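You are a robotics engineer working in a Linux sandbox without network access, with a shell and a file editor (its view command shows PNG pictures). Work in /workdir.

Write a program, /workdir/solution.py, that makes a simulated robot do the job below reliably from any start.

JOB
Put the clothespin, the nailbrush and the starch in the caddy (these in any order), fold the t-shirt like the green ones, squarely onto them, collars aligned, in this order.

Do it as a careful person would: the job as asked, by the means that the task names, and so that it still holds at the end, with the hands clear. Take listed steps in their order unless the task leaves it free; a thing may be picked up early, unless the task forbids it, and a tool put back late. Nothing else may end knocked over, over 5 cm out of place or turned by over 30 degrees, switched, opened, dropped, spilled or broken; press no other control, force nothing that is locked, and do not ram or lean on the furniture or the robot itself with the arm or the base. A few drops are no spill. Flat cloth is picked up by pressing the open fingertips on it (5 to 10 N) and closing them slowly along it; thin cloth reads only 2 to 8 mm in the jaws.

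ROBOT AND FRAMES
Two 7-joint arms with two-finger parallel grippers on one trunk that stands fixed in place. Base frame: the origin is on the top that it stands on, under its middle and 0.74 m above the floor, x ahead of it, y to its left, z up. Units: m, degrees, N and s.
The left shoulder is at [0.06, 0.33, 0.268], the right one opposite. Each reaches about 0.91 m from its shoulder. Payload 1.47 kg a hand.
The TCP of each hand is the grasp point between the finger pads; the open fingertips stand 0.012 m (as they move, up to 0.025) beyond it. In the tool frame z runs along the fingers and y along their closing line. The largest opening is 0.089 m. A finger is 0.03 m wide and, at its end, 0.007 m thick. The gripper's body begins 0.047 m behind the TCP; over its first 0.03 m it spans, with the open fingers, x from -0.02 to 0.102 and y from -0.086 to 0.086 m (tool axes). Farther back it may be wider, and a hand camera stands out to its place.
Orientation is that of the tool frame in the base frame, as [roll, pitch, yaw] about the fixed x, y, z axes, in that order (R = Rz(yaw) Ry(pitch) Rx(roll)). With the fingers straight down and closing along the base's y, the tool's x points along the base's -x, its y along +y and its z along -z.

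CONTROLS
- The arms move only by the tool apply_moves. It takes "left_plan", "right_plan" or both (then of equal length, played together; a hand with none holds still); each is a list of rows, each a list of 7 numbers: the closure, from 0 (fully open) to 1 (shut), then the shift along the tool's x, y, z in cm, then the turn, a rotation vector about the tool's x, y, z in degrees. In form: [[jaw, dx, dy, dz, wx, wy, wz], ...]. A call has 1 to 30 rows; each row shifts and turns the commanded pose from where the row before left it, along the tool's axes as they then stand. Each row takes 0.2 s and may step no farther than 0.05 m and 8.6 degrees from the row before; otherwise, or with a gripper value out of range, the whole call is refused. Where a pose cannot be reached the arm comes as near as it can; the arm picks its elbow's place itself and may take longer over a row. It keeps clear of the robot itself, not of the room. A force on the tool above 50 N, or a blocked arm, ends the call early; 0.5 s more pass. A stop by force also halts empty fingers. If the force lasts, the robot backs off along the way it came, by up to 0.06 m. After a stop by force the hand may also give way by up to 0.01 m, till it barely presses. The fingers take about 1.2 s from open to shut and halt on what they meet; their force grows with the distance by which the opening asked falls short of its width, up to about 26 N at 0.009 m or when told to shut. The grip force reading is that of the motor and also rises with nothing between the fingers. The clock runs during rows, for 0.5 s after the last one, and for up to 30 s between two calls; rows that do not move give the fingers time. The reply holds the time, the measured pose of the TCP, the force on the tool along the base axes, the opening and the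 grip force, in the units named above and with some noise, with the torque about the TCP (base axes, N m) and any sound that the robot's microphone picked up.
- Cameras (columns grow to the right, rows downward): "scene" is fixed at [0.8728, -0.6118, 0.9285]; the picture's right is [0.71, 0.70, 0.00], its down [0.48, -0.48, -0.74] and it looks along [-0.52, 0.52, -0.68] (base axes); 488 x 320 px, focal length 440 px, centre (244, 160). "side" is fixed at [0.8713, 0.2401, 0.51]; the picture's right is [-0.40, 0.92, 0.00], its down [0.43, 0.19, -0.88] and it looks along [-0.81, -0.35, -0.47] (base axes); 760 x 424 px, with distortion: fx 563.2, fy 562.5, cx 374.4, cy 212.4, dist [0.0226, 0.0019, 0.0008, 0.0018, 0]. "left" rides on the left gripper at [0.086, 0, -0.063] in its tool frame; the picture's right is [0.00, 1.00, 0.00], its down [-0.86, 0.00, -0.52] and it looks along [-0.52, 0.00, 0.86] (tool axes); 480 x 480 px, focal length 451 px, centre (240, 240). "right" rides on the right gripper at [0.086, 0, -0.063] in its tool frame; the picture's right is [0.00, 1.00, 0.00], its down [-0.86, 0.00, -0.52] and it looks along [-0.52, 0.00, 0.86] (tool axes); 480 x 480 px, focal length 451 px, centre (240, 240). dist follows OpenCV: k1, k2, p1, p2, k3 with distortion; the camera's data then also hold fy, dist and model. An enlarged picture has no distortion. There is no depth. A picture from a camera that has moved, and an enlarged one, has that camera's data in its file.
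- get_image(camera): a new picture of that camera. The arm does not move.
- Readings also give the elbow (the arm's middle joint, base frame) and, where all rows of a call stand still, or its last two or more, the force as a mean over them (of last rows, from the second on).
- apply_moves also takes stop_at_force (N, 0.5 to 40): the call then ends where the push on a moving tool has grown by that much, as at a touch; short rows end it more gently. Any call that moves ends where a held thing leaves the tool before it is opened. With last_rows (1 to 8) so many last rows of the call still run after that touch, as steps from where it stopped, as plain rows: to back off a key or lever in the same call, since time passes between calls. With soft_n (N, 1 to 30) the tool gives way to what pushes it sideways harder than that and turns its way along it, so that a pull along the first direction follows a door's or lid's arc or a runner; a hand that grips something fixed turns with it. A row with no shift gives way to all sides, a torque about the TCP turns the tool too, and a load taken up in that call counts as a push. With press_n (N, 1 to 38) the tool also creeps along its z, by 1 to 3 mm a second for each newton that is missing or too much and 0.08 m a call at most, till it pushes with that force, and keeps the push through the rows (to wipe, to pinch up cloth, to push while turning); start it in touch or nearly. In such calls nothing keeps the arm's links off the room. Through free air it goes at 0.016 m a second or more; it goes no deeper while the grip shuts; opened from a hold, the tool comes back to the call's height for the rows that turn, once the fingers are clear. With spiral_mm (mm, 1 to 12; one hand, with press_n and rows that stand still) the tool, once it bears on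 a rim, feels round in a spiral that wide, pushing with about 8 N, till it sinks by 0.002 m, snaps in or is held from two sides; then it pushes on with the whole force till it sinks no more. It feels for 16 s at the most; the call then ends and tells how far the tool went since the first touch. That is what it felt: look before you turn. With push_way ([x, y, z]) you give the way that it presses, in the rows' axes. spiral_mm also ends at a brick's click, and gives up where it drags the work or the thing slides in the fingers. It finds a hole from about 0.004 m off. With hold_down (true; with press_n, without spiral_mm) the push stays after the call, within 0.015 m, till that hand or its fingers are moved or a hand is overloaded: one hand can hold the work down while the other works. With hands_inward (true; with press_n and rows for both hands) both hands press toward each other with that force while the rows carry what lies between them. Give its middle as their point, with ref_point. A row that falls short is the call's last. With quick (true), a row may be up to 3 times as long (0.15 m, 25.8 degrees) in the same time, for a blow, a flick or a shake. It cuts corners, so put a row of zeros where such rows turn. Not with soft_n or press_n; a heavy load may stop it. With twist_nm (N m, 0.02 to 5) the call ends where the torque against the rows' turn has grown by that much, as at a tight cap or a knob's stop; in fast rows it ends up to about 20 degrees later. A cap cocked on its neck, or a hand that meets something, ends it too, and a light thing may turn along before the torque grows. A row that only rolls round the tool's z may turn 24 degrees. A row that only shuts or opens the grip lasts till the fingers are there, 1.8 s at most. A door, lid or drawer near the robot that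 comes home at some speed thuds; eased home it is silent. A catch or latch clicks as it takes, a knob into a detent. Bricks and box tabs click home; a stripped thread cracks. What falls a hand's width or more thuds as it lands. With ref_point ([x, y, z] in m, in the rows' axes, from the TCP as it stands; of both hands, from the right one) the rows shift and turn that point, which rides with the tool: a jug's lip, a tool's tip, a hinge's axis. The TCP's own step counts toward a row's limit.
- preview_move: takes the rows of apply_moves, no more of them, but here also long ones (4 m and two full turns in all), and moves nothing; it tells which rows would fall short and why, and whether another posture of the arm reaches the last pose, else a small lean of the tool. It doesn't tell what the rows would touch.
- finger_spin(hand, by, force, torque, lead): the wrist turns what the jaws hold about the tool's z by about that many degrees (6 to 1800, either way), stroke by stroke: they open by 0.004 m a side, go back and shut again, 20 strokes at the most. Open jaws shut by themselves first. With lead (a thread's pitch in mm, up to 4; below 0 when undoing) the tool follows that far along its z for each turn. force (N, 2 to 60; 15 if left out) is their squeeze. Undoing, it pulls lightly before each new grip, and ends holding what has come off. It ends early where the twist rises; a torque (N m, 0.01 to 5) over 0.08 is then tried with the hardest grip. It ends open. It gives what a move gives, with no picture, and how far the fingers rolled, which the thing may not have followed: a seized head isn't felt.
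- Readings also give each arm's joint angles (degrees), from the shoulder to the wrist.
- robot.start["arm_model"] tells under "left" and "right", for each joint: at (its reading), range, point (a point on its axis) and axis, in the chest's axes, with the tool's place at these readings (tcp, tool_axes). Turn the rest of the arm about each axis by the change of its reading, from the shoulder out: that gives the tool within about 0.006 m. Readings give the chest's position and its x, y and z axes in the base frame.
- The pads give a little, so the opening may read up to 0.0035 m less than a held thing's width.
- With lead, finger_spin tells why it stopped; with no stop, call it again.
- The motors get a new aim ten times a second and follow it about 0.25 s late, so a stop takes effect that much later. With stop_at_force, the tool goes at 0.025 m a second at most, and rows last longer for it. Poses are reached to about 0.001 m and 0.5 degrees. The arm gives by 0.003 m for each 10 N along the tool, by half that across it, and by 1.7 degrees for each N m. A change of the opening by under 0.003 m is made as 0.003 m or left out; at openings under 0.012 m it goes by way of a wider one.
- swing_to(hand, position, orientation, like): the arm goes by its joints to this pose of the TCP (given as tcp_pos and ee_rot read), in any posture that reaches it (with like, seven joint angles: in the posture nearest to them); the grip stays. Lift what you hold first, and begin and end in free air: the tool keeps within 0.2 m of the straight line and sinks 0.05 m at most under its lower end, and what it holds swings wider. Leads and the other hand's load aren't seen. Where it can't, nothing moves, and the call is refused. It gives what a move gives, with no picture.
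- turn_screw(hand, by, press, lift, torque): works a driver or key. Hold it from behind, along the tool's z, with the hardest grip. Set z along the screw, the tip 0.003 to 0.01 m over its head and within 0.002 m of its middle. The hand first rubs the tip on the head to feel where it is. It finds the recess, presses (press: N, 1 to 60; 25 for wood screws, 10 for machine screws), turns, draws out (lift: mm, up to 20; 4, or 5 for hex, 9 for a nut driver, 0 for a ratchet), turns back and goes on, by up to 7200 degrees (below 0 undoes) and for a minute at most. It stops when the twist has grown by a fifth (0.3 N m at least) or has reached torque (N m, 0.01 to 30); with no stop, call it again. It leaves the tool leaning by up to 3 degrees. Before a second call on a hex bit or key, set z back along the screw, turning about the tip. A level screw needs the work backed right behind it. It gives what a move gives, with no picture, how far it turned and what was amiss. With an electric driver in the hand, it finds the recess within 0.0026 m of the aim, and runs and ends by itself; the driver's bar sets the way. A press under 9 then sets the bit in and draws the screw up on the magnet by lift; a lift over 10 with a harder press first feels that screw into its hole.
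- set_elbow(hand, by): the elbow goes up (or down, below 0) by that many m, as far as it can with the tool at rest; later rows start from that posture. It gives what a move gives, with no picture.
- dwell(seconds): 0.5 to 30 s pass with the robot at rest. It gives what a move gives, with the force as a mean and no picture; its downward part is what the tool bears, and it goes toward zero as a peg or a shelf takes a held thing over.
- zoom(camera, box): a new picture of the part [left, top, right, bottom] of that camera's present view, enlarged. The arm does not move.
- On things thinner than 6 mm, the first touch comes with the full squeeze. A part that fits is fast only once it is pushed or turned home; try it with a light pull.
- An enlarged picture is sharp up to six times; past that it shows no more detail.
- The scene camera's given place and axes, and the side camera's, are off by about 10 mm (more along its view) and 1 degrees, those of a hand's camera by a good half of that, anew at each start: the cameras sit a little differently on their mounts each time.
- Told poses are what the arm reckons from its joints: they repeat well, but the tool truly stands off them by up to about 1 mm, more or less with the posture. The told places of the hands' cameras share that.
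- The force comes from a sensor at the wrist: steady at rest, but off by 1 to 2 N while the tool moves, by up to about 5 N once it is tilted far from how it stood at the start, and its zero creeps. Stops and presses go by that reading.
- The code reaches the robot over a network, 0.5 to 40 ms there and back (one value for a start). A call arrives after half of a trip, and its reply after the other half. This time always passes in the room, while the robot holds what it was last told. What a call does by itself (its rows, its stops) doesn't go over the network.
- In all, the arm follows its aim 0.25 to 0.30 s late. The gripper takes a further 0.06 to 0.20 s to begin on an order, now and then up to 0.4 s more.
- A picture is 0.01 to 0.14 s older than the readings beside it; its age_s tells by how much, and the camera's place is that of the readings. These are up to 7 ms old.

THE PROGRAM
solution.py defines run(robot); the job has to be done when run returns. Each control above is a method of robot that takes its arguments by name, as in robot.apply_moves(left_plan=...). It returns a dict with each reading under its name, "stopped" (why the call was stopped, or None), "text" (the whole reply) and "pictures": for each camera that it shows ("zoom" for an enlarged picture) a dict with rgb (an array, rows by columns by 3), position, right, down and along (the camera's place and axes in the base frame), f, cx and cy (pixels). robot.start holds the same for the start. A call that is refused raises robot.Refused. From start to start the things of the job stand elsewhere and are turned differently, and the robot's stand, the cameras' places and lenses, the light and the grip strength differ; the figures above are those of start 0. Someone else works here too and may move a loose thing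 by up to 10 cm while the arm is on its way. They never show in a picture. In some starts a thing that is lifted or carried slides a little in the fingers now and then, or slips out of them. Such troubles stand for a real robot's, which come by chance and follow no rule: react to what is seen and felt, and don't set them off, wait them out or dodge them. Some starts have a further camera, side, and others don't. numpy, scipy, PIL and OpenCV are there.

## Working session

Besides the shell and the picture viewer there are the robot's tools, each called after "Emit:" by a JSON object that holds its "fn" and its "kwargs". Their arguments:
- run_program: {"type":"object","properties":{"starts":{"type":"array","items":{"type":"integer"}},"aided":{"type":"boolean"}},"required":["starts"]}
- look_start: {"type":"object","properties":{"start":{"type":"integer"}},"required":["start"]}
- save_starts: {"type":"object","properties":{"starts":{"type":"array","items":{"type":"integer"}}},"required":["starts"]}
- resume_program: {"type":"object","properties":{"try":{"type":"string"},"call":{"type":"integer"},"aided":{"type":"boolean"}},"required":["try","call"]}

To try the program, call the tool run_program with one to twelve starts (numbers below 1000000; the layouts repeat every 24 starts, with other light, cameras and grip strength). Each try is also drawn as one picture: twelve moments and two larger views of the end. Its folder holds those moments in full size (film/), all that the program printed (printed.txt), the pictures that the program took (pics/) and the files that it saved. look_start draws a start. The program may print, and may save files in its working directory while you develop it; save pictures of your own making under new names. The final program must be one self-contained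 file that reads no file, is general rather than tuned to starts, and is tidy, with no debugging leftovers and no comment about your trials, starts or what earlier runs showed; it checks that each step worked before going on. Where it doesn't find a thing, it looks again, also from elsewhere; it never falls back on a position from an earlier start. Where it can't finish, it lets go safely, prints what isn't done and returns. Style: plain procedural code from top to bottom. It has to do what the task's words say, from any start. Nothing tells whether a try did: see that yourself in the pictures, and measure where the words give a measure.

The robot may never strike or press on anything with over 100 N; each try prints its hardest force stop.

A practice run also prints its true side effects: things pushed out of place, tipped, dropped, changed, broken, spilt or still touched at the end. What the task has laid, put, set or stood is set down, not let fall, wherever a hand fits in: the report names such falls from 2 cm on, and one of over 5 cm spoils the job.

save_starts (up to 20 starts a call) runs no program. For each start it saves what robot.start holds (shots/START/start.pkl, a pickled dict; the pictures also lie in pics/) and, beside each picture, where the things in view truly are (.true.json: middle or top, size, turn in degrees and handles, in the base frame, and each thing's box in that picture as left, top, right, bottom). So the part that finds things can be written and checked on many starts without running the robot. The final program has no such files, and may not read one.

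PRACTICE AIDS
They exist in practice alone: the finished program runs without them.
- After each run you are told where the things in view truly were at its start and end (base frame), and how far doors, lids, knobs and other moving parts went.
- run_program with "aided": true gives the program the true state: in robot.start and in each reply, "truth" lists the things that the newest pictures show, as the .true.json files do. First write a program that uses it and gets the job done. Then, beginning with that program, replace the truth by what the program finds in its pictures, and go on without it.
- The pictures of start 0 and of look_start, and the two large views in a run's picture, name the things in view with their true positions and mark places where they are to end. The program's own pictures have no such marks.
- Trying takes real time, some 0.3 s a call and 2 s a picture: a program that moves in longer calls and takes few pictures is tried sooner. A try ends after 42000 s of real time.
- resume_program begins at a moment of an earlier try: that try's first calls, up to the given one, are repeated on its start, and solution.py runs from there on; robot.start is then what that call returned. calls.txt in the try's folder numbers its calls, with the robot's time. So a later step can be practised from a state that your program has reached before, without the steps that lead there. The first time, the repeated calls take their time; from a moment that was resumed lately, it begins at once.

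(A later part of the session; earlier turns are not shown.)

```bash
cd /workdir && cat src/a_head.py src/b_move.py
```

```text
import itertools

import cv2
import numpy as np
from scipy.optimize import least_squares
from scipy.spatial.transform import Rotation

LEFT, RIGHT = HANDS = ("left", "right")
SHOULDER = {LEFT: np.array([0.06, 0.33]), RIGHT: np.array([0.06, -0.33])}
SHOULDER_Z = 0.268
MAST = np.array([-0.02, 0.0])
CAMERA_IN_TOOL = np.array([0.086, 0.0, -0.063])
FINGERS_DOWN = Rotation.from_euler("xyz", [180, 0, 180], degrees=True)
MAX_OPENING = 0.089
TIP = 0.025  # the fingertips stand this far beyond the TCP at small openings

# Length, width and height of the rigid things.
SIZE = {
    "starch": (0.066, 0.036, 0.026),
    "nailbrush": (0.078, 0.030, 0.024),
    "clothespin": (0.085, 0.022, 0.016),
    "caddy": (0.150, 0.135, 0.042),
    "pile": (0.225, 0.189, 0.036),
}

# The robot, its last readings, the openings asked and the camera mount errors.
state = {}


# ---------------------------------------------------------------- geometry

def unit(v):
    return np.asarray(v, float) / max(np.linalg.norm(v), 1e-9)


def direction(degrees):
    return np.array([np.cos(np.radians(degrees)), np.sin(np.radians(degrees))])


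def angle_of(v):
    return np.degrees(np.arctan2(v[1], v[0]))


def left_of(v):
    return np.array([-v[1], v[0]])


def distance(a, b):
    return float(np.linalg.norm(np.asarray(a)[:2] - np.asarray(b)[:2]))


def box_along(points, axis):
    """Middle, length and width of the box round the points that lies along axis."""
    axes = np.array([axis, left_of(axis)])
    low, high = (points @ axes.T).min(0), (points @ axes.T).max(0)
    return (low + high) / 2 @ axes, *(high - low)


def tightest_axis(points):
    """The long direction of the smallest rectangle round the points."""
    _, (a, b), turn = cv2.minAreaRect(np.float32(points * 1000))
    return direction(turn if a > b else turn + 90)


def area_of(polygon):
    return cv2.contourArea(np.float32(polygon))


def depth_in(polygon, point):
    """Distance of the point from the polygon's edge, below zero outside."""
    return cv2.pointPolygonTest(np.float32(polygon * 1000), tuple(map(float, point[:2] * 1000)), True) / 1000


# ---------------------------------------------------------------- arm poses
# A pose is [x, y, z, yaw, lean x, lean y, opening]. The yaw is not wrapped, since the wrist cannot
# turn through its stop; the jaws close across it and the camera sits on its back side. The lean is
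# the way, in degrees, in which the fingers point off the vertical.

class NotDone(Exception):
    """A step could not be done."""


def attitude(pose):
    lean = Rotation.from_rotvec([pose[5], -pose[4], 0], degrees=True)
    return lean * Rotation.from_euler("z", pose[3], degrees=True) * FINGERS_DOWN


def bearing(hand, point):
    """Direction from the shoulder to the point; the wrist's stop lies at this yaw."""
    angle = angle_of(np.asarray(point)[:2] - SHOULDER[hand])
    return (angle + 160) % 360 - 160


def pose_now(hand):
    readings = state["readings"]
    place = np.array(readings[hand + "_tcp_pos"], float)
    turn = Rotation.from_euler("xyz", readings[hand + "_ee_rot"], degrees=True)
    fingers = turn.apply([0, 0, 1])
    lean = unit(fingers[:2]) * np.degrees(np.arccos(np.clip(-fingers[2], -1, 1)))
    yaw = (attitude([0, 0, 0, 0, *lean]) * FINGERS_DOWN.inv()).inv() * turn * FINGERS_DOWN.inv()
    yaw = yaw.as_rotvec(degrees=True)[2]
    wrist = readings[hand + "_joint angles"][6] * (1 if hand == LEFT else -1)
    yaw += 360 * np.round((bearing(hand, place) + 180 + wrist - yaw) / 360)
    return np.array([*place, yaw, *lean, state["opening"][hand]])


def in_reach(hand, pose):
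    """True where the arm is neither stretched out nor has its elbow far behind the shoulder."""
    fingers = attitude(pose).apply([0, 0, 1])
    flange = pose[:3] - 0.247 * fingers - np.append(SHOULDER[hand], SHOULDER_Z)
    wrist = flange - 0.076 * unit(flange - (flange @ fingers) * fingers)
    span = np.linalg.norm(wrist)
    if not 0.125 < span < 0.615 or np.hypot(*flange[:2]) < 0.2:
        return False
    rise = np.arcsin(wrist[2] / span) + np.arccos((span ** 2 - 0.0346) / (0.595 * span))
    return 0.298 * np.cos(rise) > (-0.15 if hand == LEFT else -0.11)


def pose_at(hand, point, z, yaw, opening, lean=(0, 0)):
    """The pose with the fingertips at the point and height, leaning no more than the arm needs."""
    outward = unit(np.asarray(point) - SHOULDER[hand])
    for extra in sorted(range(-60, 85, 3), key=abs):
        pose = np.array([*point, z, yaw, *(np.asarray(lean) + extra * outward), opening])
        pose[:3] -= attitude(pose).apply([0, 0, TIP])
        if in_reach(hand, pose):
            return pose
    raise NotDone(f"the {hand} hand does not reach {np.round(point, 2)}")


def wound(hand, point, yaw):
    """The same yaw, within the wrist's range."""
    return bearing(hand, point) + (yaw - bearing(hand, point)) % 360


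def half_turns(hand, stations):
    """The half turns to add to the yaws of (point, yaw) stations to keep the wrist off its stop."""
    wrist = [yaw - bearing(hand, point) for point, yaw in stations]
    return 180 * round(1 - (max(wrist) + min(wrist)) / 360)


def eye_pose(hand, point, z, yaw):
    """The pose in which the hand's camera stands over the point and looks straight down."""
    pose = np.array([*point, z, wound(hand, point, yaw), *(-31 * direction(yaw)), MAX_OPENING])
    pose[:3] -= attitude(pose).apply(CAMERA_IN_TOOL)
    return pose


def changed(pose, rise=0.0, opening=None, shift=(0, 0)):
    return np.array([*(pose[:2] + shift), pose[2] + rise, *pose[3:6], pose[6] if opening is None else opening])


# ---------------------------------------------------------------- moving

def row_between(a, b):
    back = attitude(a).inv()
    closure = np.clip(1 - b[6] / MAX_OPENING, 0, 1)
    return [float(v) for v in (closure, *back.apply(b[:3] - a[:3]) * 100, *(back * attitude(b)).as_rotvec(degrees=True))]


def move(*legs, step=0.045, **options):
    """Go through legs, each a dict of a pose for one hand or both. True if nothing ended the move early."""
    hands = [hand for hand in HANDS if any(hand in leg for leg in legs)]
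    paths = {hand: [pose_now(hand)] for hand in hands}
    if step > 0.05:
        options["quick"] = True
    for leg in legs:
        ends = {hand: leg.get(hand, paths[hand][-1]) for hand in hands}
        gaps = {hand: ends[hand] - paths[hand][-1] for hand in hands}
        rows = max(max(np.linalg.norm(gap[:3]) / step,
                       (abs(gap[3]) + np.linalg.norm(gap[4:6])) / (20 if step > 0.05 else 8.2)) for gap in gaps.values())
        rows = max(1, int(np.ceil(rows)))
        for hand in hands:
            paths[hand] += [ends[hand] - np.append(gaps[hand][:6], 0) * k / rows for k in range(rows)[::-1]]
    for first in range(0, len(paths[hands[0]]) - 1, 30):
        parts = {hand: path[first:first + 31] for hand, path in paths.items()}
        plans = {hand + "_plan": list(map(row_between, part, part[1:])) for hand, part in parts.items()}
        reply = state["readings"] = state["robot"].apply_moves(**plans, **options)
        state["opening"].update({hand: part[-1][6] for hand, part in parts.items()})
        report(reply, hands, len(parts[hands[0]]) - 1)  # DEV
        if reply["stopped"] or "short by" in reply["text"]:
            return False
    return True


def opening_of(hand):
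    return state["readings"][hand + "_opening"]


def tips_now(hand):
    pose = pose_now(hand)
    return pose[:3] + attitude(pose).apply([0, 0, TIP])


def parked(hand):
    side = 1 if hand == LEFT else -1
    return pose_at(hand, (0.4, 0.45 * side), 0.22, wound(hand, (0.4, 0.45 * side), 180 - 60 * side), MAX_OPENING)
```

```bash
cd /workdir && cat src/c_see.py src/d_items.py src/dev.py
```

```text
# ---------------------------------------------------------------- pictures

def colour_masks(rgb):
    """Masks of the known colours, judged against the table's blue in the same picture."""
    logs = np.log(cv2.GaussianBlur(np.float32(rgb), (0, 0), 0.8) + 2)
    red, blue, light = logs[..., 0] - logs[..., 1], logs[..., 2] - logs[..., 1], logs[..., 1]
    bluish = (red < 0.05) & (blue > -0.03) & (blue < 0.3) & (blue - red > 0.08) & (light > 4.2)
    white = [np.median(c[bluish]) for c in (red, blue, light)] if bluish.mean() > 0.03 else (-0.16, 0.1, 4.9)
    red, blue, light = red - white[0], blue - white[1], light - white[2]
    masks = {
        "table": (np.hypot(red, blue) < 0.11) & (light > -0.5),
        "yellow": (blue < -0.66) & (red > 0.05) & (red < 0.6 - 0.6 * (blue + 1)) & (red < -0.6 * blue),
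        "sun": (blue < -0.58) & (red > 0.7) & (red < -1.9 * blue),
        "teal": (red < -0.2) & (blue > -0.3) & (blue < -0.05),
        "pile": (red < -0.12) & (blue < -0.38),
        "caddy": (red > 0.72) & (blue > -0.5 * red) & (blue < -0.1),
        "starch": (blue + 0.6 * red > 0.075) & (red < 0.2) & (blue > 0.02),
        "clothespin": (red > 0.2) & (blue > -0.03 - 0.06 * red),
        "nailbrush": (red > 0.2) & (blue < -0.22) & (blue < -0.6 * red) & (blue > -2 * red),
    }
    return {name: np.uint8(mask & (light > -1.9)) for name, mask in masks.items()}


def look(hand):
    view = dict(state["robot"].get_image(camera=hand)["pictures"][hand], hand=hand)
    view["masks"] = colour_masks(view["rgb"])
    return view


def camera(view, mount=None):
    """Place and axes of the view's camera, corrected for how it sits on its mount."""
    mount = state["mount"][view["hand"]] if mount is None else mount
    axes = np.array([view["right"], view["down"], view["along"]], float).T
    return np.array(view["position"]) + axes @ mount[:3], axes @ Rotation.from_rotvec(mount[3:]).as_matrix()


def pixel_rays(view, pixels):
    centre = np.array([view["cx"], view["cy"]]) - 0.5
    return np.column_stack([(pixels - centre) / view["f"], np.ones(len(pixels))])


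def on_plane(view, pixels, z):
    place, axes = camera(view)
    rays = pixel_rays(view, pixels) @ axes.T
    return place[:2] + rays[:, :2] * (place[2] - z) / np.maximum(-rays[:, 2:], 0.05)


def share_of_table_round(view, contour):
    inner, outer = (cv2.drawContours(np.zeros_like(view["masks"]["table"]), [contour], 0, 1, t) for t in (9, 21))
    cv2.drawContours(inner, [contour], 0, 1, -1)
    return view["masks"]["table"][outer > inner].sum() / max(1, (outer > inner).sum())


def outlines(view, mask, z, bridge=0.0, on_table=0.0):
    """Outlines of a mask's patches on the plane at height z, the largest first."""
    mask = cv2.medianBlur(mask, 3)
    size = 2 * int(bridge / 2 * view["f"] / (view["position"][2] - z)) + 1
    disc = cv2.getStructuringElement(cv2.MORPH_ELLIPSE, (size, size))
    contours, _ = cv2.findContours(cv2.morphologyEx(mask, cv2.MORPH_CLOSE, disc),
                                   cv2.RETR_EXTERNAL, cv2.CHAIN_APPROX_NONE)
    contours = [c for c in contours if len(c) > 30 and share_of_table_round(view, c) >= on_table]
    return sorted((on_plane(view, c[:, 0], z) for c in contours), key=area_of, reverse=True)


def find_thing(view, name, slack=0.02):
    """Middle and long axis of the patch that has this thing's colour and size, or None."""
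    length, width, height = SIZE[name]
    z = height if name in ("caddy", "pile") else height / 2
    best = None
    for outline in outlines(view, view["masks"][name], z, bridge=0.016, on_table=0.45):
        axis = tightest_axis(outline)
        if name == "clothespin":
            hull = cv2.convexHull(np.float32(outline * 1000))
            m = cv2.moments(hull)
            axis = direction(np.degrees(np.arctan2(2 * m["mu11"], m["mu20"] - m["mu02"])) / 2)
        middle, a, b = box_along(outline, axis)
        misfit = max(abs(a - length), abs(b - width))
        if misfit < slack and area_of(outline) > 0.4 * length * width and distance(middle, MAST) > 0.1:
            best, slack = dict(middle=middle, axis=axis, outline=outline, misfit=misfit), misfit
    return best


def shirt_outline(view, z=0.004):
    masks = view["masks"]
    found = outlines(view, masks["yellow"] | masks["sun"] | masks["teal"], z, bridge=0.006)
    return found[0] if found and area_of(found[0]) > 0.004 else None


# ---------------------------------------------------------------- camera mounts

def plan_picture(view, corner, cell=0.0015, size=(800, 520)):
    """The view's fine detail as seen from above on a common grid, and the map from that grid to its pixels."""
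    place, axes = camera(view)
    lens = np.array([[view["f"], 0, view["cx"] - 0.5], [0, view["f"], view["cy"] - 0.5], [0, 0, 1]])
    grid = lens @ axes.T @ np.array([[0, cell, 0], [cell, 0, 0], np.append(corner, 0.02) - place]).T
    free = np.ones(view["rgb"].shape[:2], np.uint8)
    free[310:, :100] = free[310:, 380:] = 0
    free, grey = (cv2.warpPerspective(image, grid, size, flags=cv2.WARP_INVERSE_MAP | cv2.INTER_LINEAR)
                  for image in (free, np.log(np.float32(view["rgb"]).sum(2) + 30)))
    detail = cv2.GaussianBlur(grey, (0, 0), 0.8) - cv2.GaussianBlur(grey, (0, 0), 5)
    return detail, cv2.erode(free, np.ones((31, 31)), borderValue=0), grid


def matched_pixels(plan_a, plan_b, patch=10, search=18):
    """Pixels of the same spots in two views."""
    (a, free_a, grid_a), (b, free_b, grid_b) = plan_a, plan_b
    mask = np.pad((free_a & free_b)[30:-30, 30:-30], 30)
    corners = cv2.goodFeaturesToTrack(a, 60, 0.02, 7, mask=mask, blockSize=7)
    pairs, wide = [], patch + search
    for col, row in [] if corners is None else corners[:, 0].astype(int):
        fit = cv2.matchTemplate(b[row - wide:row + wide + 1, col - wide:col + wide + 1],
                                a[row - patch:row + patch + 1, col - patch:col + patch + 1], cv2.TM_CCOEFF_NORMED)
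        y, x = np.unravel_index(fit.argmax(), fit.shape)
        if fit[y, x] > 0.8 and 0 < min(x, y) and max(x, y) < 2 * search:
            fine = [(c - a_) / (4 * b_ - 2 * a_ - 2 * c + 1e-9) for a_, b_, c in (fit[y, x - 1:x + 2], fit[y - 1:y + 2, x])]
            pairs.append([grid_a @ [col, row, 1], grid_b @ [col + x - search + fine[0], row + y - search + fine[1], 1]])
    pairs = np.array(pairs).reshape(-1, 2, 3)
    return pairs[:, 0, :2] / pairs[:, 0, 2:], pairs[:, 1, :2] / pairs[:, 1, 2:]


def calibrate(views):
    """Find the mount errors of both hand cameras with which the rays to matched spots meet."""
    plans = [plan_picture(view, (-0.12, -0.6)) for view in views]
    matches = []
    for i, j in itertools.combinations(range(len(views)), 2):
        a, b = matched_pixels(plans[i], plans[j])
        matches.append((i, j, pixel_rays(views[i], a), pixel_rays(views[j], b)))
    usual = np.array([0.004, 0.004, 0.007, 0.009, 0.009, 0.009])

    def misses(errors):
        mounts = dict(zip(HANDS, errors.reshape(2, 6) * usual))
        cameras = [camera(view, mounts[view["hand"]]) for view in views]
        gaps = []
        for i, j, a, b in matches:
            across = np.cross(a @ cameras[i][1].T, b @ cameras[j][1].T)
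            gaps.append(across @ (cameras[i][0] - cameras[j][0]) / np.linalg.norm(across, axis=1) / 0.001)
        gaps = np.concatenate(gaps)
        return np.append(gaps / (1 + gaps ** 2) ** softness, errors)

    errors = np.zeros(12)
    for softness in (0.25, 0.4):
        errors = least_squares(misses, errors).x
    state["mount"] = dict(zip(HANDS, errors.reshape(2, 6) * usual))
    log("mount", {h: (m * [1000, 1000, 1000, 57, 57, 57]).round(1).tolist() for h, m in state["mount"].items()}, sum(len(m[2]) for m in matches))  # DEV


# ---------------------------------------------------------------- the three things and the caddy

# Each thing's place in the caddy (along and across it), the side of it that the jaws span,
# and how far from its middle it is taken.
SLOTS = {
    "nailbrush": ((-0.027, -0.026), 0.030, 0.015),
    "clothespin": ((-0.024, 0.028), 0.022, 0.015),
    "starch": ((0.045, 0.0), 0.066, 0.0),
}
LOOKOUTS = [(0.38, -0.15), (0.38, -0.45), (0.42, 0.05)]


def look_from(point):
    move({RIGHT: eye_pose(RIGHT, point, 0.58, 270)}, step=0.12)
    return look(RIGHT)


def search(name, near):
    """Look for a thing from above, first from the lookout nearest to a point."""
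    for point in sorted(LOOKOUTS, key=lambda lookout: distance(lookout, near)):
        found = find_thing(look_from(point), name, slack=0.016)
        if found:
            return found
    return None


def slot_in(caddy, name):
    """The thing's place in the caddy and the hand's yaw there, with the camera away from the shoulder."""
    outward = caddy["axis"] * np.sign(caddy["axis"] @ (caddy["middle"] - SHOULDER[RIGHT]))
    along, across = SLOTS[name][0]
    point = caddy["middle"] + along * outward + across * left_of(outward)
    return point, wound(RIGHT, point, angle_of(-outward))


def grip_pose(name, middle, yaw, z, opening, tilt):
    point = middle - SLOTS[name][2] * direction(yaw)
    return pose_at(RIGHT, point, z + 0.015 * np.sin(np.radians(tilt)), yaw, opening, tilt * direction(yaw))


def holds(name):
    return opening_of(RIGHT) > SLOTS[name][1] - 0.012


def pick(name, thing, tilt):
    """Take the thing, looking at it again on the way down. True if it is in the hand."""
    span = SLOTS[name][1]
    wide = span + 0.02
    for z in (0.16, 0.06, 0.06, 0.06):
        yaw = angle_of(thing["axis"]) + (90 if name == "starch" else 0)
        yaw += half_turns(RIGHT, [(thing["middle"], yaw)])
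        aim = thing["middle"]
        move({RIGHT: pose_at(RIGHT, aim, z, yaw, wide)}, step=0.12)
        thing = find_thing(look(RIGHT), name, slack=0.028)
        if thing is None:
            return False
        if z < 0.1 and distance(thing["middle"], aim) < 0.006:
            break
    yaw += (angle_of(thing["axis"]) + (90 if name == "starch" else 0) - yaw + 90) % 180 - 90
    log("pick", name, thing["middle"].round(4), round(angle_of(thing["axis"]), 1), truth(name))  # DEV
    low = grip_pose(name, thing["middle"], yaw, 0.003 if span < 0.05 else 0.0, wide, tilt)
    move({RIGHT: changed(low, 0.035)})
    if move({RIGHT: low}, stop_at_force=8):
        move({RIGHT: changed(low, opening=span - 0.005 if name == "starch" else 0)})
    move({RIGHT: changed(pose_now(RIGHT), 0.1)})
    return state["opening"][RIGHT] < wide and holds(name)


def set_in(name, caddy, tilt):
    """Lower the held thing into the caddy until it stands, and let go. True if it was set down there."""
    point, yaw = slot_in(caddy, name)
    shut = state["opening"][RIGHT]
    floor = 0.004 + (0.003 if SLOTS[name][1] < 0.05 else 0.0)
    for shift in ((0, 0), (0.01, 0), (-0.01, 0), (0, 0.01), (0, -0.01), None):
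        aim = caddy["middle"] if shift is None else point + shift[0] * direction(yaw) + shift[1] * direction(yaw + 90)
        low = grip_pose(name, aim, yaw, floor - 0.001, shut, tilt)
        if tips_now(RIGHT)[2] > 0.08:
            move({RIGHT: changed(low, 0.1)})
        move({RIGHT: changed(low, 0.052)})
        if not holds(name):
            return False
        look(RIGHT)  # DEV
        move({RIGHT: low}, stop_at_force=5)
        if pose_now(RIGHT)[2] < low[2] + 0.013 or shift is None:
            break
        move({RIGHT: changed(pose_now(RIGHT), 0.02)})
    here = changed(pose_now(RIGHT), opening=opening_of(RIGHT) + 0.008)
    move({RIGHT: here}, {RIGHT: here}, {RIGHT: changed(here, 0.1)})
    return True


def fill_caddy():
    caddy = state["caddy"]
    for name in SLOTS:
        for _ in range(4):
            caddy = state["caddy"] = search("caddy", caddy["middle"] + (0.1, 0)) or caddy
            thing = search(name, caddy["middle"] + (0.1, 0))
            tilt = 15 if distance(caddy["middle"], SHOULDER[RIGHT]) < 0.24 else 0
            if thing and pick(name, thing, tilt) and set_in(name, caddy, tilt):
                break
    search("caddy", caddy["middle"])


def survey():
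    """Look over the table with both hand cameras, calibrate them, and find the caddy and the pile."""
    move({LEFT: eye_pose(LEFT, (0.38, 0.55), 0.58, 90), RIGHT: eye_pose(RIGHT, (0.38, -0.15), 0.58, 270)}, step=0.12)
    views = [look(LEFT), look(RIGHT)]
    move({LEFT: eye_pose(LEFT, (0.36, 0.15), 0.6, 90), RIGHT: eye_pose(RIGHT, (0.38, -0.45), 0.58, 270)}, step=0.12)
    views += [look(LEFT), look(RIGHT)]
    heap = max((o for o in (shirt_outline(view, 0.02) for view in views) if o is not None), key=area_of).mean(0)
    spots = {LEFT: np.array([max(heap[0], 0.33), max(heap[1], 0.1)]), RIGHT: np.array([0.38, min(heap[1] - 0.27, -0.18)])}
    for yaws in ((90, 270), (180, 180), (270, 90)):
        move({hand: pose_at(hand, spots[hand] - 0.08 * direction(yaw), 0.26, wound(hand, spots[hand], yaw), MAX_OPENING)
              for hand, yaw in zip(HANDS, yaws)}, step=0.12)
        views += [look(LEFT), look(RIGHT)]
    calibrate(views)
    for name in ("caddy", "pile"):
        found = [f for f in (find_thing(view, name) for view in views[:4]) if f]
        state[name] = min(found, key=lambda f: f["misfit"])
        log(name, state[name]["middle"].round(4), round(angle_of(state[name]["axis"]), 1), state[name]["misfit"])  # DEV
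    return views


import os, pickle, time, traceback
def log(*a):
    with open('log.txt','a') as f: print(*a,file=f)
def startno(): return int(os.getcwd().split('start')[-1].split('_')[0])
def truth(name='yellow t-shirt'):
    return state.setdefault('truth',{}).get(name)
def keep_truth(r):
    for t in r.get('truth') or []: state.setdefault('truth',{})[t['name']]=t
def report(r,hs,n):
    t=time.time(); dt=t-state.get('clock',t); state['clock']=t
    log(f"  [{state.get('tag','')}] rows {n} t {r['time_s']} real {dt:.0f}",*[f"{h[0]} {tips_now(h).round(3).tolist()} {pose_now(h)[3:6].round().astype(int).tolist()} F{r[h+'_ft_force']} o{r[h+'_opening']} g{r[h+'_gripper_force']} e{r[h+'_elbow'][0]:.2f}" for h in hs],r['stopped'] or '',*[l[:260] for l in r['text'].split('\n') if 'short' in l or 'sound' in l.lower()])
def save(r,name):
    state['n']=state.get('n',0)+1
    pickle.dump(dict(r,state={k:v for k,v in state['readings'].items() if k not in('pictures','truth','arm_model')},mount=state['mount']),open(f"{state['n']:02d}_{state.get('tag','')}_{name}.pkl",'wb'))
def look(hand):
    r=state['robot'].get_image(camera=hand); keep_truth(r); save(r,hand)
    view=dict(r['pictures'][hand],hand=hand); view['masks']=colour_masks(view['rgb']); return view
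def watch(c,half,name=''):
    for cam in ('scene','side'):
        p=state['robot'].start['pictures'].get(cam)
        if p is None: continue
        d=np.array(c)-p['position']; z=d@p['along']; u=d@p['right']/z*p['f']+p['cx']; v=d@p['down']/z*p['f']+p['cy']; k=half/z*p['f']
        H,W=p['rgb'].shape[:2]; box=[int(max(0,u-k)),int(max(0,v-k)),int(min(W,u+k)),int(min(H,v+k))]
        if box[2]-box[0]>20 and box[3]-box[1]>20:
            try: r=state['robot'].zoom(camera=cam,box=box); keep_truth(r); save(r,name+cam)
            except state['robot'].Refused as e: log('refused',e)
def tag(t): state['tag']=t
```

```bash
cd /workdir && cat src/x007.py; cat mock1.py; cat /tmp/m7.py; cat build.sh
```

```text
JAWS = 0.034
V = {}
def pinch(poses, force=6):
    """poses: hand -> pose with the fingertips just over the cloth"""
    if V['press']:
        move(poses)
        plan = [[1 - p[6] / MAX_OPENING, 0, 0, 0, 0, 0, 0] for p in poses.values()][:1] * 2 + [[1, 0, 0, 0, 0, 0, 0]]
        r = state["readings"] = state["robot"].apply_moves(**{h + "_plan": plan for h in poses}, press_n=force)
        state["opening"].update({h: 0 for h in poses}); report(r, list(poses), 3)
    else:
        low = {h: changed(p, -0.0055) for h, p in poses.items()}
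        move(poses, low, low, {h: changed(p, opening=0) for h, p in low.items()})
def must(ok):
    if not ok and 'short by' in state['readings']['text']: raise NotDone('short')
def line_angle(pts): return (angle_of(pts[LEFT] - pts[RIGHT]) + 90) % 360 - 90
def pair(mid, angle, span): return {LEFT: mid + span / 2 * direction(angle), RIGHT: mid - span / 2 * direction(angle)}
def both(pts, z, turns, opening=0, apart=0, lean=(0, 0), angle=None):
    a = line_angle(pts); z = z if isinstance(z, dict) else {LEFT: z, RIGHT: z}
    return {h: pose_at(h, pts[h], z[h], (a if angle is None else angle) + turns[h], opening, np.asarray(lean) + s * apart * direction(a)) for h, s in ((LEFT, -1), (RIGHT, 1))}
def held(): return {h: tips_now(h)[:2] for h in HANDS}
def swing_over(a, za, b, zb, turns, apart=0):
    a0, a1 = line_angle(a), line_angle(b); n = max(1, int(np.ceil(abs(a1 - a0) / 30)))
    m0, m1 = (sum(p.values()) / 2 for p in (a, b)); d0, d1 = (distance(*p.values()) for p in (a, b))
    return [both(pair(m0 + (m1 - m0) * f, a0 + (a1 - a0) * f, d0 + (d1 - d0) * f), za + (zb - za) * f, turns, apart=apart) for f in np.arange(1, n + 1) / n]
def tension():
    r = state['readings']; p = held()
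    return (np.array(r['right_ft_force'][:2]) - r['left_ft_force'][:2]) @ unit(p[LEFT] - p[RIGHT]) / 2
def shake(g):
    now = {h: pose_now(h) for h in HANDS}
    move(*[{h: changed(p, shift=g * s) for h, p in now.items()} for s in (0.05, -0.05, 0.05, -0.05, 0, 0, 0)], step=0.14)
def release(hands, rise=0.1):
    now = {h: changed(pose_now(h), opening=0.028) for h in hands}
    move(now, {h: changed(p, rise) for h, p in now.items()})
def look_over(at=(0.35, 0.13), z=0.62):
    move({RIGHT: parked(RIGHT), LEFT: eye_pose(LEFT, at, z, 90)}, step=0.13)
    view = look(LEFT); t = truth(); log('truth', t and (t['own_corners'], t['neck'], t['lies_open'], t['top_z']))
    return view
def approach(pts, turns, z=0.007, apart=0, opening=JAWS, angle=None):
    a = line_angle(pts); wide = pair(sum(pts.values()) / 2, a, max(distance(*pts.values()), 0.24))
    must(move(both(wide, 0.14, turns, opening, apart, angle=angle), step=0.13))
    pinch(both(pts, z, turns, opening, apart, angle=angle))
def sharpest(outline):
    c = cv2.approxPolyDP(np.float32(outline * 1000), 4, True)[:, 0] / 1000
    best = None
    img = np.zeros((700, 700), 'u1'); o = outline.min(0) - 0.05; cv2.fillPoly(img, [np.int32((outline - o) * 1000)], 1)
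    for p in cv2.convexHull(np.float32(c))[:, 0]:
        disc = cv2.circle(np.zeros_like(img), tuple(np.int32((p - o) * 1000).tolist()), 25, 1, -1) & img
        if best is None or disc.sum() < best[0]: best = (disc.sum(), p, np.argwhere(disc).mean(0)[::-1] / 1000 + o)
    return best[1], unit(best[2] - best[1])
def first_lay(first, outline):
    second = LEFT if first == RIGHT else RIGHT; side = 1 if first == RIGHT else -1
    tip, inward = sharpest(outline); p = tip + 0.016 * inward; yaw = angle_of(inward); yaw += half_turns(first, [(p, yaw)])
    log('first pinch', tip, inward)
    tag('tail'); low = pose_at(first, p, 0.012, yaw, JAWS)
    must(move({first: changed(low, 0.12), second: parked(second)}, step=0.13))
    keep, V['press'] = V['press'], True; pinch({first: low}); V['press'] = keep
    mid = V['mid']; a, b = mid + (0.06, 0.1 * side), mid + (-0.02, -0.17 * side); y = 270 if first == RIGHT else 90
    must(move({first: changed(low, 0.15, 0)}, {first: pose_at(first, a, 0.56, y, 0)}, step=0.1))
    watch([*a, 0.3], 0.35, 'hang')
    eye = eye_pose(second, a + (0, 0.05 * side), 0.42, 90 if second == LEFT else 270)
    must(move({first: pose_at(first, a + (b - a) * 0.3, 0.44, y, 0)}, {first: pose_at(first, b, 0.24, y, 0, (0, 15 * side)), second: eye}))
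    o = shirt_outline(look(second)); way = unit(a - b); tip = o[np.argmax(o @ way)]
    near = o[np.linalg.norm(o - tip, axis=1) < 0.03]; inward = unit(near.mean(0) - tip); p = tip + 0.016 * inward
    log('tail tip', tip, inward, truth()['own_corners'])
    pts = {first: b, second: p}; turns = {LEFT: 0, RIGHT: 180}
    low = pose_at(second, p, 0.009, line_angle(pts) + turns[second], JAWS)
    away = pose_at(first, b - way * max(0, 0.17 - distance(p, b)), 0.24 - max(0, 0.17 - distance(p, b)), y, 0, (0, 25 * side))
    must(move({second: changed(low, 0.08), first: away}, step=0.1))
    keep, V['press'] = V['press'], True; pinch({second: low}); V['press'] = keep
    tag('lay1'); g = direction(167); end = V['end1']; start = end - 0.36 * g; span = 0.28
    must(move({second: changed(low, 0.12, 0, -way * -0.04)}, both(pair(start, 77, span), 0.38, turns, apart=10), step=0.08))
    while span < 0.53 and tension() < 1.0:
        span += 0.035; move(both(pair(start, 77, span), 0.38, turns, apart=10))
    log('span', span, tension())
    if V['shake']: shake(g)
    watch([*start, 0.22], 0.33, 'held'); span -= 0.015
    must(move(*[both(pair(end - back * g, 77, min(span, s)), z, turns, apart=10) for back, z, s in ((0.30, 0.29, 1), (0.16, 0.17, 1), (0.05, 0.07, 0.42), (0, 0.015, 0.4))]))
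    release(HANDS)
def side_lay(cuff, hem, centre):
    O, a = V['O'], direction(73); n = -left_of(a)
    def at(lat, drop): return O + lat * n + drop * a
    pts = {RIGHT: cuff + 0.017 * unit(centre - cuff), LEFT: hem + 0.017 * unit(centre - hem)}
    flat = {RIGHT: at(-0.238, 0.122), LEFT: at(-0.144, 0.41)}; g = left_of(unit(flat[LEFT] - flat[RIGHT]))
    start = {h: p - 0.52 * g for h, p in flat.items()}
    turns = {h: half_turns(h, [(q[h], line_angle(q)) for q in (pts, start, flat) if q is not flat or h == RIGHT]) for h in HANDS}
    approach(pts, turns)
    d = min(distance(*pts.values()), 0.3); up = pair(sum(pts.values()) / 2, line_angle(pts), d)
    must(move(both(up, 0.15, turns), *swing_over(up, 0.15, pair(sum(start.values()) / 2, line_angle(start), 0.28), 0.52, turns), step=0.08))
    log('tension', tension())
    if V['shake']: shake(g)
    else: move(*[both(start, 0.52, turns)] * 3)
    watch([*(sum(start.values()) / 2), 0.27], 0.35, 'held')
    legs = [both({h: p - back * g for h, p in flat.items()}, z, turns) for back, z in ((0.51, 0.49), (0.38, 0.40), (0.19, 0.28), (0.15, 0.22))]
    F = 0.092; ang = line_angle(flat)
    for th in (75, 110, 145, 178):
        c, s = np.cos(np.radians(th)), np.sin(np.radians(th))
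        legs.append(both({RIGHT: at(-F - 0.14 * c, 0.122), LEFT: at(-F - 0.046 * c, 0.41)}, {RIGHT: 0.012 + 0.125 * s, LEFT: 0.012 + 0.04 * s}, turns, angle=73))
    must(move(*legs))
    release(HANDS)
def fold_far(cuff, hem):
    a = direction(angle_of(hem - cuff) - 17.3); n = -left_of(a); O = (hem - 0.156 * n - 0.425 * a + cuff - 0.253 * n - 0.113 * a) / 2
    def at(lat, drop): return O + lat * n + drop * a
    pts = {RIGHT: cuff - 0.015 * n + 0.009 * a, LEFT: hem - 0.012 * n - 0.015 * a}; ang = angle_of(a); turns = {LEFT: 0, RIGHT: 180}
    approach(pts, turns, angle=ang); F = 0.09; legs = []
    for th in (30, 60, 90, 120, 150, 178):
        c, s = np.cos(np.radians(th)), np.sin(np.radians(th))
        legs.append(both({RIGHT: pts[RIGHT] - n * 0.144 * (1 - c), LEFT: pts[LEFT] - n * 0.051 * (1 - c)}, {RIGHT: 0.016 + 0.115 * s, LEFT: 0.013 + 0.04 * s}, turns, angle=ang))
    must(move(*legs)); release(HANDS)
    return a
def strip_of(view, guess, z=0.008):
    o = shirt_outline(view, z); a = tightest_axis(o)
    a = max((a, -a, left_of(a), -left_of(a)), key=lambda v: v @ guess); m, length, width = box_along(o, a)
    log('box', m.round(3), round(angle_of(a), 1), round(length, 3), round(width, 3), 'fill', round(area_of(o) / length / width, 3))
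    return o, m, a, length, width
def edge_point(o, p, way):
    while depth_in(o, p) > 0: p = p + 0.001 * way
    return p
def cross_fold(view, guess):
    o, m, a, length, width = strip_of(view, guess); n = -left_of(a); half = min(width, 0.2) / 2 - 0.022
    pts = {h: edge_point(o, m + s * half * n, -a) + 0.014 * a for h, s in ((LEFT, -1), (RIGHT, 1))}
    ang = angle_of(-n); turns = {LEFT: -180, RIGHT: 0}
    log('cross', pts, ang)
    approach(pts, turns, z=0.011, apart=9, opening=0.04, angle=ang)
    travel = 2 * (0.226 - ((sum(pts.values()) / 2 - m) @ a + length / 2)) - 0.012; R = travel / 2
    legs = [both({h: p + a * R * (1 - np.cos(th)) for h, p in pts.items()}, 0.012 + 0.016 * th / np.pi + 0.82 * R * np.sin(th), turns, apart=12, angle=ang) for th in np.radians((25, 50, 75, 100, 125, 150, 168, 180))]
    must(move(*legs[:4])); watch([*m, 0.1], 0.25, 'mid'); must(move(*legs[4:]))
    release(HANDS); now = {h: pose_now(h) for h in HANDS}
    move({RIGHT: changed(now[RIGHT], 0.03, shift=(0.04, -0.12))}, step=0.1)
    return a
def transfer(view, guess):
    o, m, a, length, width = strip_of(view, guess, 0.015)
    pile = state['pile']; collar = pile['axis'] * -np.sign(pile['axis'][0]); turn = (angle_of(collar) - angle_of(a) + 180) % 360 - 180
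    out, L = {'a': (a, length), 'b': (-a, length), 'c': (-left_of(a), width)}[V['edge']]
    e = edge_point(o, m, out); to = direction(angle_of(out) + turn); e2 = pile['middle'] + to * ((e - m) @ out)
    t = V['tilt']; wide = 0.05; p = e - out * (0.016 if t == 0 else 0.014); p2 = e2 - to * 0.008; s2 = p2 - to * (L + 0.01)
    yaw = angle_of(out) + 90; yaw += half_turns(LEFT, [(p, yaw), (s2, yaw + turn), (p2, yaw + turn)])
    low = pose_at(LEFT, p, 0.02, yaw, wide, -t * out)
    must(move({LEFT: changed(low, 0.08), RIGHT: eye_pose(RIGHT, (0.45, -0.1), 0.4, 270)}, step=0.13))
    V['press'] = True; pinch({LEFT: low}, 8); look(LEFT)
    must(move({LEFT: pose_at(LEFT, p - out * 0.04, 0.09, yaw, 0)}, {LEFT: pose_at(LEFT, p - out * L * 0.8, L + 0.07, yaw, 0)}))
    watch([*m, 0.17], 0.2, 'hang'); look(LEFT)
    top = 0.042
    must(move({LEFT: pose_at(LEFT, s2, top + L + 0.025, yaw + turn, 0)}, *[{LEFT: pose_at(LEFT, s2, top + L + 0.025, yaw + turn, 0)}] * 3))
    watch([*pile['middle'], 0.15], 0.22, 'over')
    must(move(*[{LEFT: pose_at(LEFT, p2 - to * back, top + z, yaw + turn, 0, -to * lean * (V['edge'] != 'a'))} for back, z, lean in
                ((L - 0.015, L - 0.005, 5), (L * 0.6, L * 0.72, 15), (L * 0.25, L * 0.42, 25), (0.012, 0.04, 30), (0, 0.016, 30))], step=0.03))
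    release([LEFT])
    move({LEFT: eye_pose(LEFT, (max(pile['middle'][0], 0.3), pile['middle'][1]), 0.45, 90)}, step=0.13)
    tag('end'); strip_of(look(LEFT), collar, 0.05); log(truth(), pile['middle'], angle_of(collar)); watch([*pile['middle'], 0.04], 0.17)
def scan(robot):
    for hand in HANDS:
      for az in ((0, 45) if hand == RIGHT else (0, 20)):
        for rel in (90, 180):
            for t in (0, 12, 24):
                out = ''
                for r in (0.2, 0.18, 0.165, 0.15, 0.135, 0.12):
                    s = np.array([*(SHOULDER[hand] + r * direction(az)), 0.005, az + rel, *(-t * direction(az)), 0.04]); s[:3] -= attitude(s).apply([0, 0, TIP])
                    a = pose_now(hand); b = changed(s, 0.1, shift=0.08 * direction(az)); mid = (a + b) / 2
                    txt = robot.preview_move(**{hand + '_plan': [row_between(a, mid), row_between(mid, b), row_between(b, s)]})['text']
                    out += f' {r}:' + ('ok' if 'short' not in txt else txt[txt.find('row'):][:70].replace('\n', ' '))
                log('scan', hand, az, rel, t, out)
def run(robot):
    state.update(robot=robot, readings=robot.start, opening={h: MAX_OPENING for h in HANDS}, mount={h: np.zeros(6) for h in HANDS}); keep_truth(robot.start)
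    k = startno() // 24 % 12; lay = startno() % 24
    dx = {12: 0.03, 16: 0.0, 20: 0.05}.get(lay, 0)
    V.update(shake=k // 2 % 2, press=k % 3 != 0, edge='abc'[k // 2 % 3], tilt=25 * (k // 6), O=np.array([0.205 + dx, -0.05]), mid=np.array([0.33 + dx, 0.13]), end1=np.array([0.21 + dx, 0.11]))
    log(k, V)
    try:
        tag('survey'); survey()
        move({LEFT: parked(LEFT)}, step=0.13)
        if k == 0: scan(robot)
        tag('items')
        try: fill_caddy()
        except Exception: log(traceback.format_exc())
        tag('heap'); first_lay(RIGHT if k % 2 == 0 else LEFT, shirt_outline(look_over(), 0.008))
        tag('s1'); view = look_over()
        for i in range(3):
            t = truth(); C = np.array(t['own_corners'])[:, :2]; centre = np.array(t['centre'][:2])
            options = [(3, 0), (2, 1)] if (i or k % 2 == 0) else [(2, 1), (3, 0)]
            ok = [o for o in options if -35 < line_angle({RIGHT: C[o[0]], LEFT: C[o[1]]}) < 200 and distance(C[o[0]], C[o[1]]) > 0.16 and distance(C[o[0]], SHOULDER[RIGHT]) < 0.75]
            if not ok: raise NotDone('no side')
            tag(f'c{i}'); log('side', ok[0]); side_lay(C[ok[0][0]], C[ok[0][1]], centre)
            view = look_over()
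            if ok[0] == (3, 0): break
        C = np.array(truth()['own_corners'])[:, :2]
        tag('foldb'); a = fold_far(C[2], C[1]); view = look_over()
        tag('cross'); a = cross_fold(view, a); view = look_over((0.35, 0.24), 0.5)
        tag('move'); transfer(view, a)
    except Exception:
        log(traceback.format_exc())
# kinematic mock with a drawn scene and a capsule model
import pickle,sys,os,numpy as np,cv2,importlib.util,traceback
from scipy.spatial.transform import Rotation as Rot
SH={'left':np.array([0.06,0.33,0.268]),'right':np.array([0.06,-0.33,0.268])}
def caps(h,p,R):
    z=R.apply([0,0,1]); fl=p-0.247*z; f=fl-SH[h]; u=f-(f@z)*z; w=fl-0.076*u/np.linalg.norm(u); d=w-SH[h]; D=np.linalg.norm(d)
    e=np.arcsin(d[2]/D)+np.arccos(np.clip((D*D-0.0346)/(0.595*D),-1,1)); r=d[:2]/np.linalg.norm(d[:2]); el=SH[h]+0.298*np.r_[r*np.cos(e),np.sin(e)]
    cam=p+R.apply([0.08,0,-0.075]); y=R.apply([0,0.03,0])
    return D,el,[('base',SH[h]*[1,1,0],SH[h],0.06),('upper',SH[h],el,0.055),('fore',el,w,0.047),('wrist',w,fl,0.047),('hand',fl-0.03*z,p-0.15*z,0.045),('grip',p-0.08*z+y,p-0.08*z-y,0.035),('cam',cam,cam-0.02*z,0.025),('finger',p-0.04*z,p+0.015*z,0.015)]
def seg(a,b,c,d):
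    t=np.linspace(0,1,12)[:,None]; return np.linalg.norm((a+(b-a)*t)[:,None]-(c+(d-c)*t)[None],axis=2).min()
def gap(A,B):
    return min((seg(a[1],a[2],b[1],b[2])-a[3]-b[3],a[0],b[0]) for a in A for b in B)
MASTC=[('mast',np.array([-0.03,0,0]),np.array([-0.03,0,0.09]),0.065),('pole',np.array([-0.04,0,0.09]),np.array([-0.06,0,0.8]),0.02)]
COL=dict(yellow=(205,170,45),pile=(55,125,65),caddy=(190,60,45),starch=(55,85,170),nailbrush=(170,130,85),clothespin=(225,135,160),sun=(240,90,45))
def rectp(c,yaw,a,b):
    u=np.array([np.cos(np.radians(yaw)),np.sin(np.radians(yaw))]); v=np.array([-u[1],u[0]])
    return np.array([c[:2]+i*a/2*u+j*b/2*v for i,j in((1,1),(1,-1),(-1,-1),(-1,1))])
class Robot:
    class Refused(Exception): pass
    def __init__(s,n):
        s.start=pickle.load(open(f'/workdir/shots/{n%24 if n%24<20 else 0}/start.pkl','rb')); s.L=pickle.load(open('/workdir/layouts.pkl','rb'))[n%24]
        s.r={k:v for k,v in s.start.items() if k not in('pictures','arm_model')}; s.t=0; s.T=[]; s.note=''; s.hook=lambda r:None
        g=lambda k,d:s.L.get(k,d); c=g('caddy',dict(centre=[.285,-.185],yaw=90)); p=g('folded green t-shirt',dict(centre=[.39,.6],yaw=75))
        s.scene={'caddy':(rectp(np.array(c['centre']),c['yaw'],.135,.15),.042),'pile':(rectp(np.array(p['centre']),p['yaw'],.189,.225),.036)}
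        for k in('starch','nailbrush','clothespin'): t=s.L[k]; s.scene[k]=(rectp(np.array(t['centre']),t['yaw'],*t['size'][:2]),t['size'][2]/2)
        s.scene['yellow']=(np.array(s.L['yellow t-shirt']['centre'][:2])+np.array([[.05,-.105],[.09,0],[.06,.08],[-.02,.1],[-.09,.08],[-.04,-.07]]),.01)
        s.edge=0.5; s.warned=set()
    def warn(s,*a):
        k=(s.m.state.get('tag'),)+a[:-1]
        if k not in s.warned: s.warned.add(k); print('  WARN',*k,a[-1])
    def apply_moves(s,**kw):
        hs=[h for h in SH if h+'_plan' in kw]; n=len(kw[hs[0]+'_plan']); assert 1<=n<=30 and all(len(kw[h+'_plan'])==n for h in hs); f=3 if kw.get('quick') else 1
        P={h:(np.array(s.r[h+'_tcp_pos']),Rot.from_euler('xyz',s.r[h+'_ee_rot'],degrees=True)) for h in SH}; worst=(1,)
        for i in range(n):
            for h in hs:
                r=kw[h+'_plan'][i]; p,R=P[h]; q=s.r[h+'_joint angles']=list(s.r[h+'_joint angles'])
                assert 0<=r[0]<=1 and np.linalg.norm(r[1:4])<=5*f and np.linalg.norm(r[4:])<=8.6*f,r
                def azyaw(p,R):
                    z=R.apply([0,0,1]); l=Rot.align_vectors([z],[[0,0,-1]])[0]; x=(l.inv()*R).apply([-1,0,0]); w=p-0.247*z*0
                    return np.degrees(np.arctan2(x[1],x[0])-np.arctan2(w[1]-SH[h][1],w[0]-0.06))
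                a=azyaw(p,R); p=p+R.apply(r[1:4])/100; R=R*Rot.from_rotvec(r[4:],degrees=True); P[h]=p,R
                q[6]+=((azyaw(p,R)-a+180)%360-180)*(1 if h=='left' else -1)
                if abs(q[6])>168: s.warn('J7',h,(round(q[6]),p.round(2)))
                s.r[h+'_opening']=max(0.089*(1-r[0]),0.02 if s.m.state.get('tag')=='items' else 0.004)
            C={h:caps(h,*P[h]) for h in SH}
            for h in hs:
                if C[h][0]>0.632 or C[h][0]<0.115: s.warn('D',h,(round(C[h][0],3),P[h][0].round(2)))
                if C[h][1][0]<(-0.12 if h=='left' else -0.08): s.warn('elbow',h,(C[h][1].round(2),P[h][0].round(2)))
                g=min(gap(C[h][2][3:],MASTC),gap(C[h][2][4:],C[h][2][:1]))
                if g[0]<0.015: s.warn('near',h,g[1],g[2],(round(g[0],3),P[h][0].round(2)))
            worst=min(worst,gap(C['left'][2],C['right'][2])+(P['left'][0].round(2).tolist(),P['right'][0].round(2).tolist()))
        if worst[0]<0.03: s.warn('arms',worst[1],worst[2],(round(worst[0],3),worst[3:]))
        for h in hs: s.r[h+'_tcp_pos']=P[h][0].tolist(); s.r[h+'_ee_rot']=P[h][1].as_euler('xyz',degrees=True).tolist()
        d=P['left'][0]-P['right'][0]; F=max(0,np.linalg.norm(d)-0.34)*60*d/np.linalg.norm(d); s.r['left_ft_force']=(-F).round(1).tolist(); s.r['right_ft_force']=F.round(1).tolist()
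        s.t+=0.5+0.2*n; s.r['time_s']=round(s.t,1); s.r['stopped']=None; s.r['text']=''
        return dict(s.r,pictures={})
    def get_image(s,camera):
        s.hook(s); h=camera; R=Rot.from_euler('xyz',s.r[h+'_ee_rot'],degrees=True); c=s.r[h+'_tcp_pos']+R.apply([0.086,0,-0.063]); k=np.radians(31)
        A=R.apply([[0,1,0],[-np.cos(k),0,-np.sin(k)],[-np.sin(k),0,np.cos(k)]]); im=np.zeros((480,480,3),'u1'); im[:]=(160,85,75)
        v,u=np.mgrid[:480,:480]; d=np.dstack([(u-239.5)/451,(v-239.5)/451,0*u+1])@A; xy=c[:2]+d[...,:2]*c[2]/np.maximum(-d[...,2:],1e-3)
        im[(xy[...,0]<s.edge)&(xy[...,0]>s.edge-.7)&(xy[...,1]>-.6)&(xy[...,1]<.8)]=(122,144,160)
        for k,(poly,z) in s.scene.items():
            d=(np.c_[poly,np.full(len(poly),z)]-c)@A.T
            if d[:,2].min()>0.01: cv2.fillPoly(im,[np.int32((d[:,:2]/d[:,2:]*451+239.5)*16)],COL[k.rstrip('0123456789')],cv2.LINE_AA,4)
        return dict(pictures={h:dict(rgb=im,position=c,right=A[0],down=A[1],along=A[2],f=451.,cx=240.,cy=240.)},truth=s.T)
    def zoom(s,camera,box): return dict(pictures={},truth=s.T)
    def preview_move(s,**kw): return dict(text='fine')
    def dwell(s,seconds): s.t+=seconds; return dict(s.r,pictures={},truth=s.T)
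def load(k,path='/workdir/solution.py'):
    d=f'/tmp/m_start{k}'; os.system(f'rm -rf {d}'); os.makedirs(d); os.chdir(d)
    sp=importlib.util.spec_from_file_location('sol',path); m=importlib.util.module_from_spec(sp); sp.loader.exec_module(m)
    r=Robot(k); r.m=m; return m,r
import sys; sys.path.insert(0,'/workdir')
from mock1 import *
T=np.array([(.053,0),(.253,.113),(.2,.197),(.161,.185),(.156,.425),(-.156,.425),(-.161,.185),(-.2,.197),(-.253,.113),(-.053,0)])
def hook(s):
    m=s.m; tag=m.state['tag']; O=m.V['O']; a=m.direction(73); n=-m.left_of(a); k=m.startno()//24%12
    def put(P,corners):
        s.scene['yellow']=(P,0.005); s.T=[dict(name='yellow t-shirt',centre=[*P.mean(0),0],own_corners=np.c_[corners,np.zeros(4)].round(3).tolist(),neck=[0,0,0],lies_open=0,top_z=0)]
    F=lambda q:O+np.array(q)@np.array([n,a])
    if tag in('survey',): put(s.scene['yellow'][0],np.zeros((4,2)))
    if tag=='tail':
        sd=1 if k%2==0 else -1; b=m.V['mid']+(-0.02,-0.17*sd); put(b+np.array([(-.04,0),(.04,0),(.09,.14*sd),(.05,.19*sd),(0,.14*sd)]),np.zeros((4,2)))
    if tag=='s1':
        e=m.V['end1']; g=m.direction(167); l=m.direction(77); P=np.array([e-.3*g-.156*l,e-.3*g+.156*l,e+.18*l,e-.18*l]); put(P,P if k%2==0 else P[[1,0,3,2]])
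    if tag[0]=='c' and tag!='cross':
        C=F([(-.03,.425),(.156,.425),(.253,.113),(.06,.113)]); put(F(np.maximum(T,[-.092,-1])),C if (k%2==0 or tag=='c1') else C[[1,0,3,2]])
    if tag=='foldb': put(F([(.053,0),(.094,.024),(.094,.425),(-.094,.425),(-.094,.024),(-.053,0)]),np.zeros((4,2)))
    if tag=='cross': put(F([(.094,.22),(.094,.44),(-.094,.44),(-.094,.22)]),np.zeros((4,2)))
    if tag=='end': put(s.scene['pile'][0],np.zeros((4,2)))
for k in map(int,sys.argv[1:]):
    m,r=load(k); r.hook=hook; m.calibrate=lambda v:0; print(k); m.run(r); print('  t',round(r.t)); os.system("grep -A12 Traceback log.txt")
#!/bin/bash
# usage: build.sh out part...
out=$1; shift; (cd /workdir/src; cat "$@") > /workdir/$out
```

```bash
cd /workdir && python3 - <<'E'
import re
p='src/d_items.py'; s=open(p).read()
s=s.replace("for yaws in ((90, 270), (180, 180), (270, 90)):","for yaws in ((90, 90), (180, 180), (270, 270)):")
s=s.replace("min(heap[1] - 0.27, -0.18)])}","min(heap[1] - 0.3, -0.2)])}")
open(p,'w').write(s)
E
./build.sh solution.py a_head.py b_move.py c_see.py d_items.py dev.py x007.py && python3 /tmp/m7.py 12 40 68 84
```

```text
12
  WARN items elbow right (array([-0.09, -0.37,  0.52]), array([ 0.23, -0.26,  0.13]))
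  WARN s1 elbow right (array([-0.08, -0.44,  0.51]), array([ 0.25, -0.16,  0.17]))
  WARN c0 elbow right (array([-0.08, -0.34,  0.53]), array([ 0.34, -0.32,  0.22]))
  WARN cross J7 left (-171, array([0.26, 0.25, 0.19]))
  WARN cross elbow left (array([-0.13,  0.27,  0.48]), array([0.29, 0.37, 0.15]))
  t 128
40
  WARN items elbow right (array([-0.1 , -0.42,  0.5 ]), array([ 0.18, -0.21,  0.13]))
  WARN lay1 elbow left (array([-0.12,  0.34,  0.51]), array([0.25, 0.28, 0.11]))
  WARN s1 elbow left (array([-0.13,  0.32,  0.5 ]), array([0.27, 0.25, 0.24]))
  WARN s1 elbow right (array([-0.09, -0.46,  0.49]), array([ 0.23, -0.16,  0.17]))
  WARN c0 elbow right (array([-0.09, -0.34,  0.52]), array([ 0.33, -0.32,  0.22]))
  WARN c0 elbow left (array([-0.12,  0.31,  0.5 ]), array([0.28, 0.36, 0.14]))
  WARN c1 elbow left (array([-0.12,  0.31,  0.5 ]), array([0.28, 0.36, 0.14]))
  WARN cross near left cam mast (np.float64(0.009), array([0.12, 0.  , 0.1 ]))
  WARN cross arms hand fore (np.float64(0.01), ([0.22, 0.21, 0.2], [0.35, 0.17, 0.2]))
  WARN cross J7 left (-169, array([0.23, 0.25, 0.19]))
  WARN cross arms hand wrist (np.float64(0.014), ([0.23, 0.25, 0.19], [0.37, 0.21, 0.19]))
  WARN cross elbow left (array([-0.12,  0.27,  0.49]), array([0.26, 0.37, 0.12]))
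  t 150
68
  WARN items elbow right (array([-0.09, -0.39,  0.52]), array([ 0.29, -0.21,  0.18]))
  WARN lay1 D left (np.float64(0.651), array([0.7 , 0.19, 0.4 ]))
  WARN s1 elbow right (array([-0.1 , -0.36,  0.52]), array([ 0.31, -0.25,  0.19]))
  WARN c0 elbow right (array([-0.08, -0.37,  0.52]), array([ 0.32, -0.25,  0.2 ]))
  WARN c0 D left (np.float64(0.639), array([0.68, 0.05, 0.54]))
  WARN cross J7 left (-175, array([0.29, 0.29, 0.18]))
  WARN cross elbow left (array([-0.12,  0.27,  0.5 ]), array([0.3 , 0.37, 0.12]))
  t 134
84
  WARN items elbow right (array([-0.09, -0.37,  0.52]), array([ 0.23, -0.26,  0.13]))
  WARN lay1 D left (np.float64(0.649), array([0.68, 0.19, 0.4 ]))
  WARN s1 elbow right (array([-0.08, -0.44,  0.51]), array([ 0.25, -0.16,  0.17]))
  WARN c0 elbow right (array([-0.08, -0.34,  0.53]), array([ 0.34, -0.32,  0.22]))
  WARN c0 D left (np.float64(0.641), array([0.66, 0.05, 0.54]))
  WARN c1 D left (np.float64(0.641), array([0.66, 0.05, 0.54]))
  WARN cross J7 left (-171, array([0.26, 0.25, 0.19]))
  WARN cross elbow left (array([-0.13,  0.27,  0.48]), array([0.29, 0.37, 0.15]))
  t 149
```

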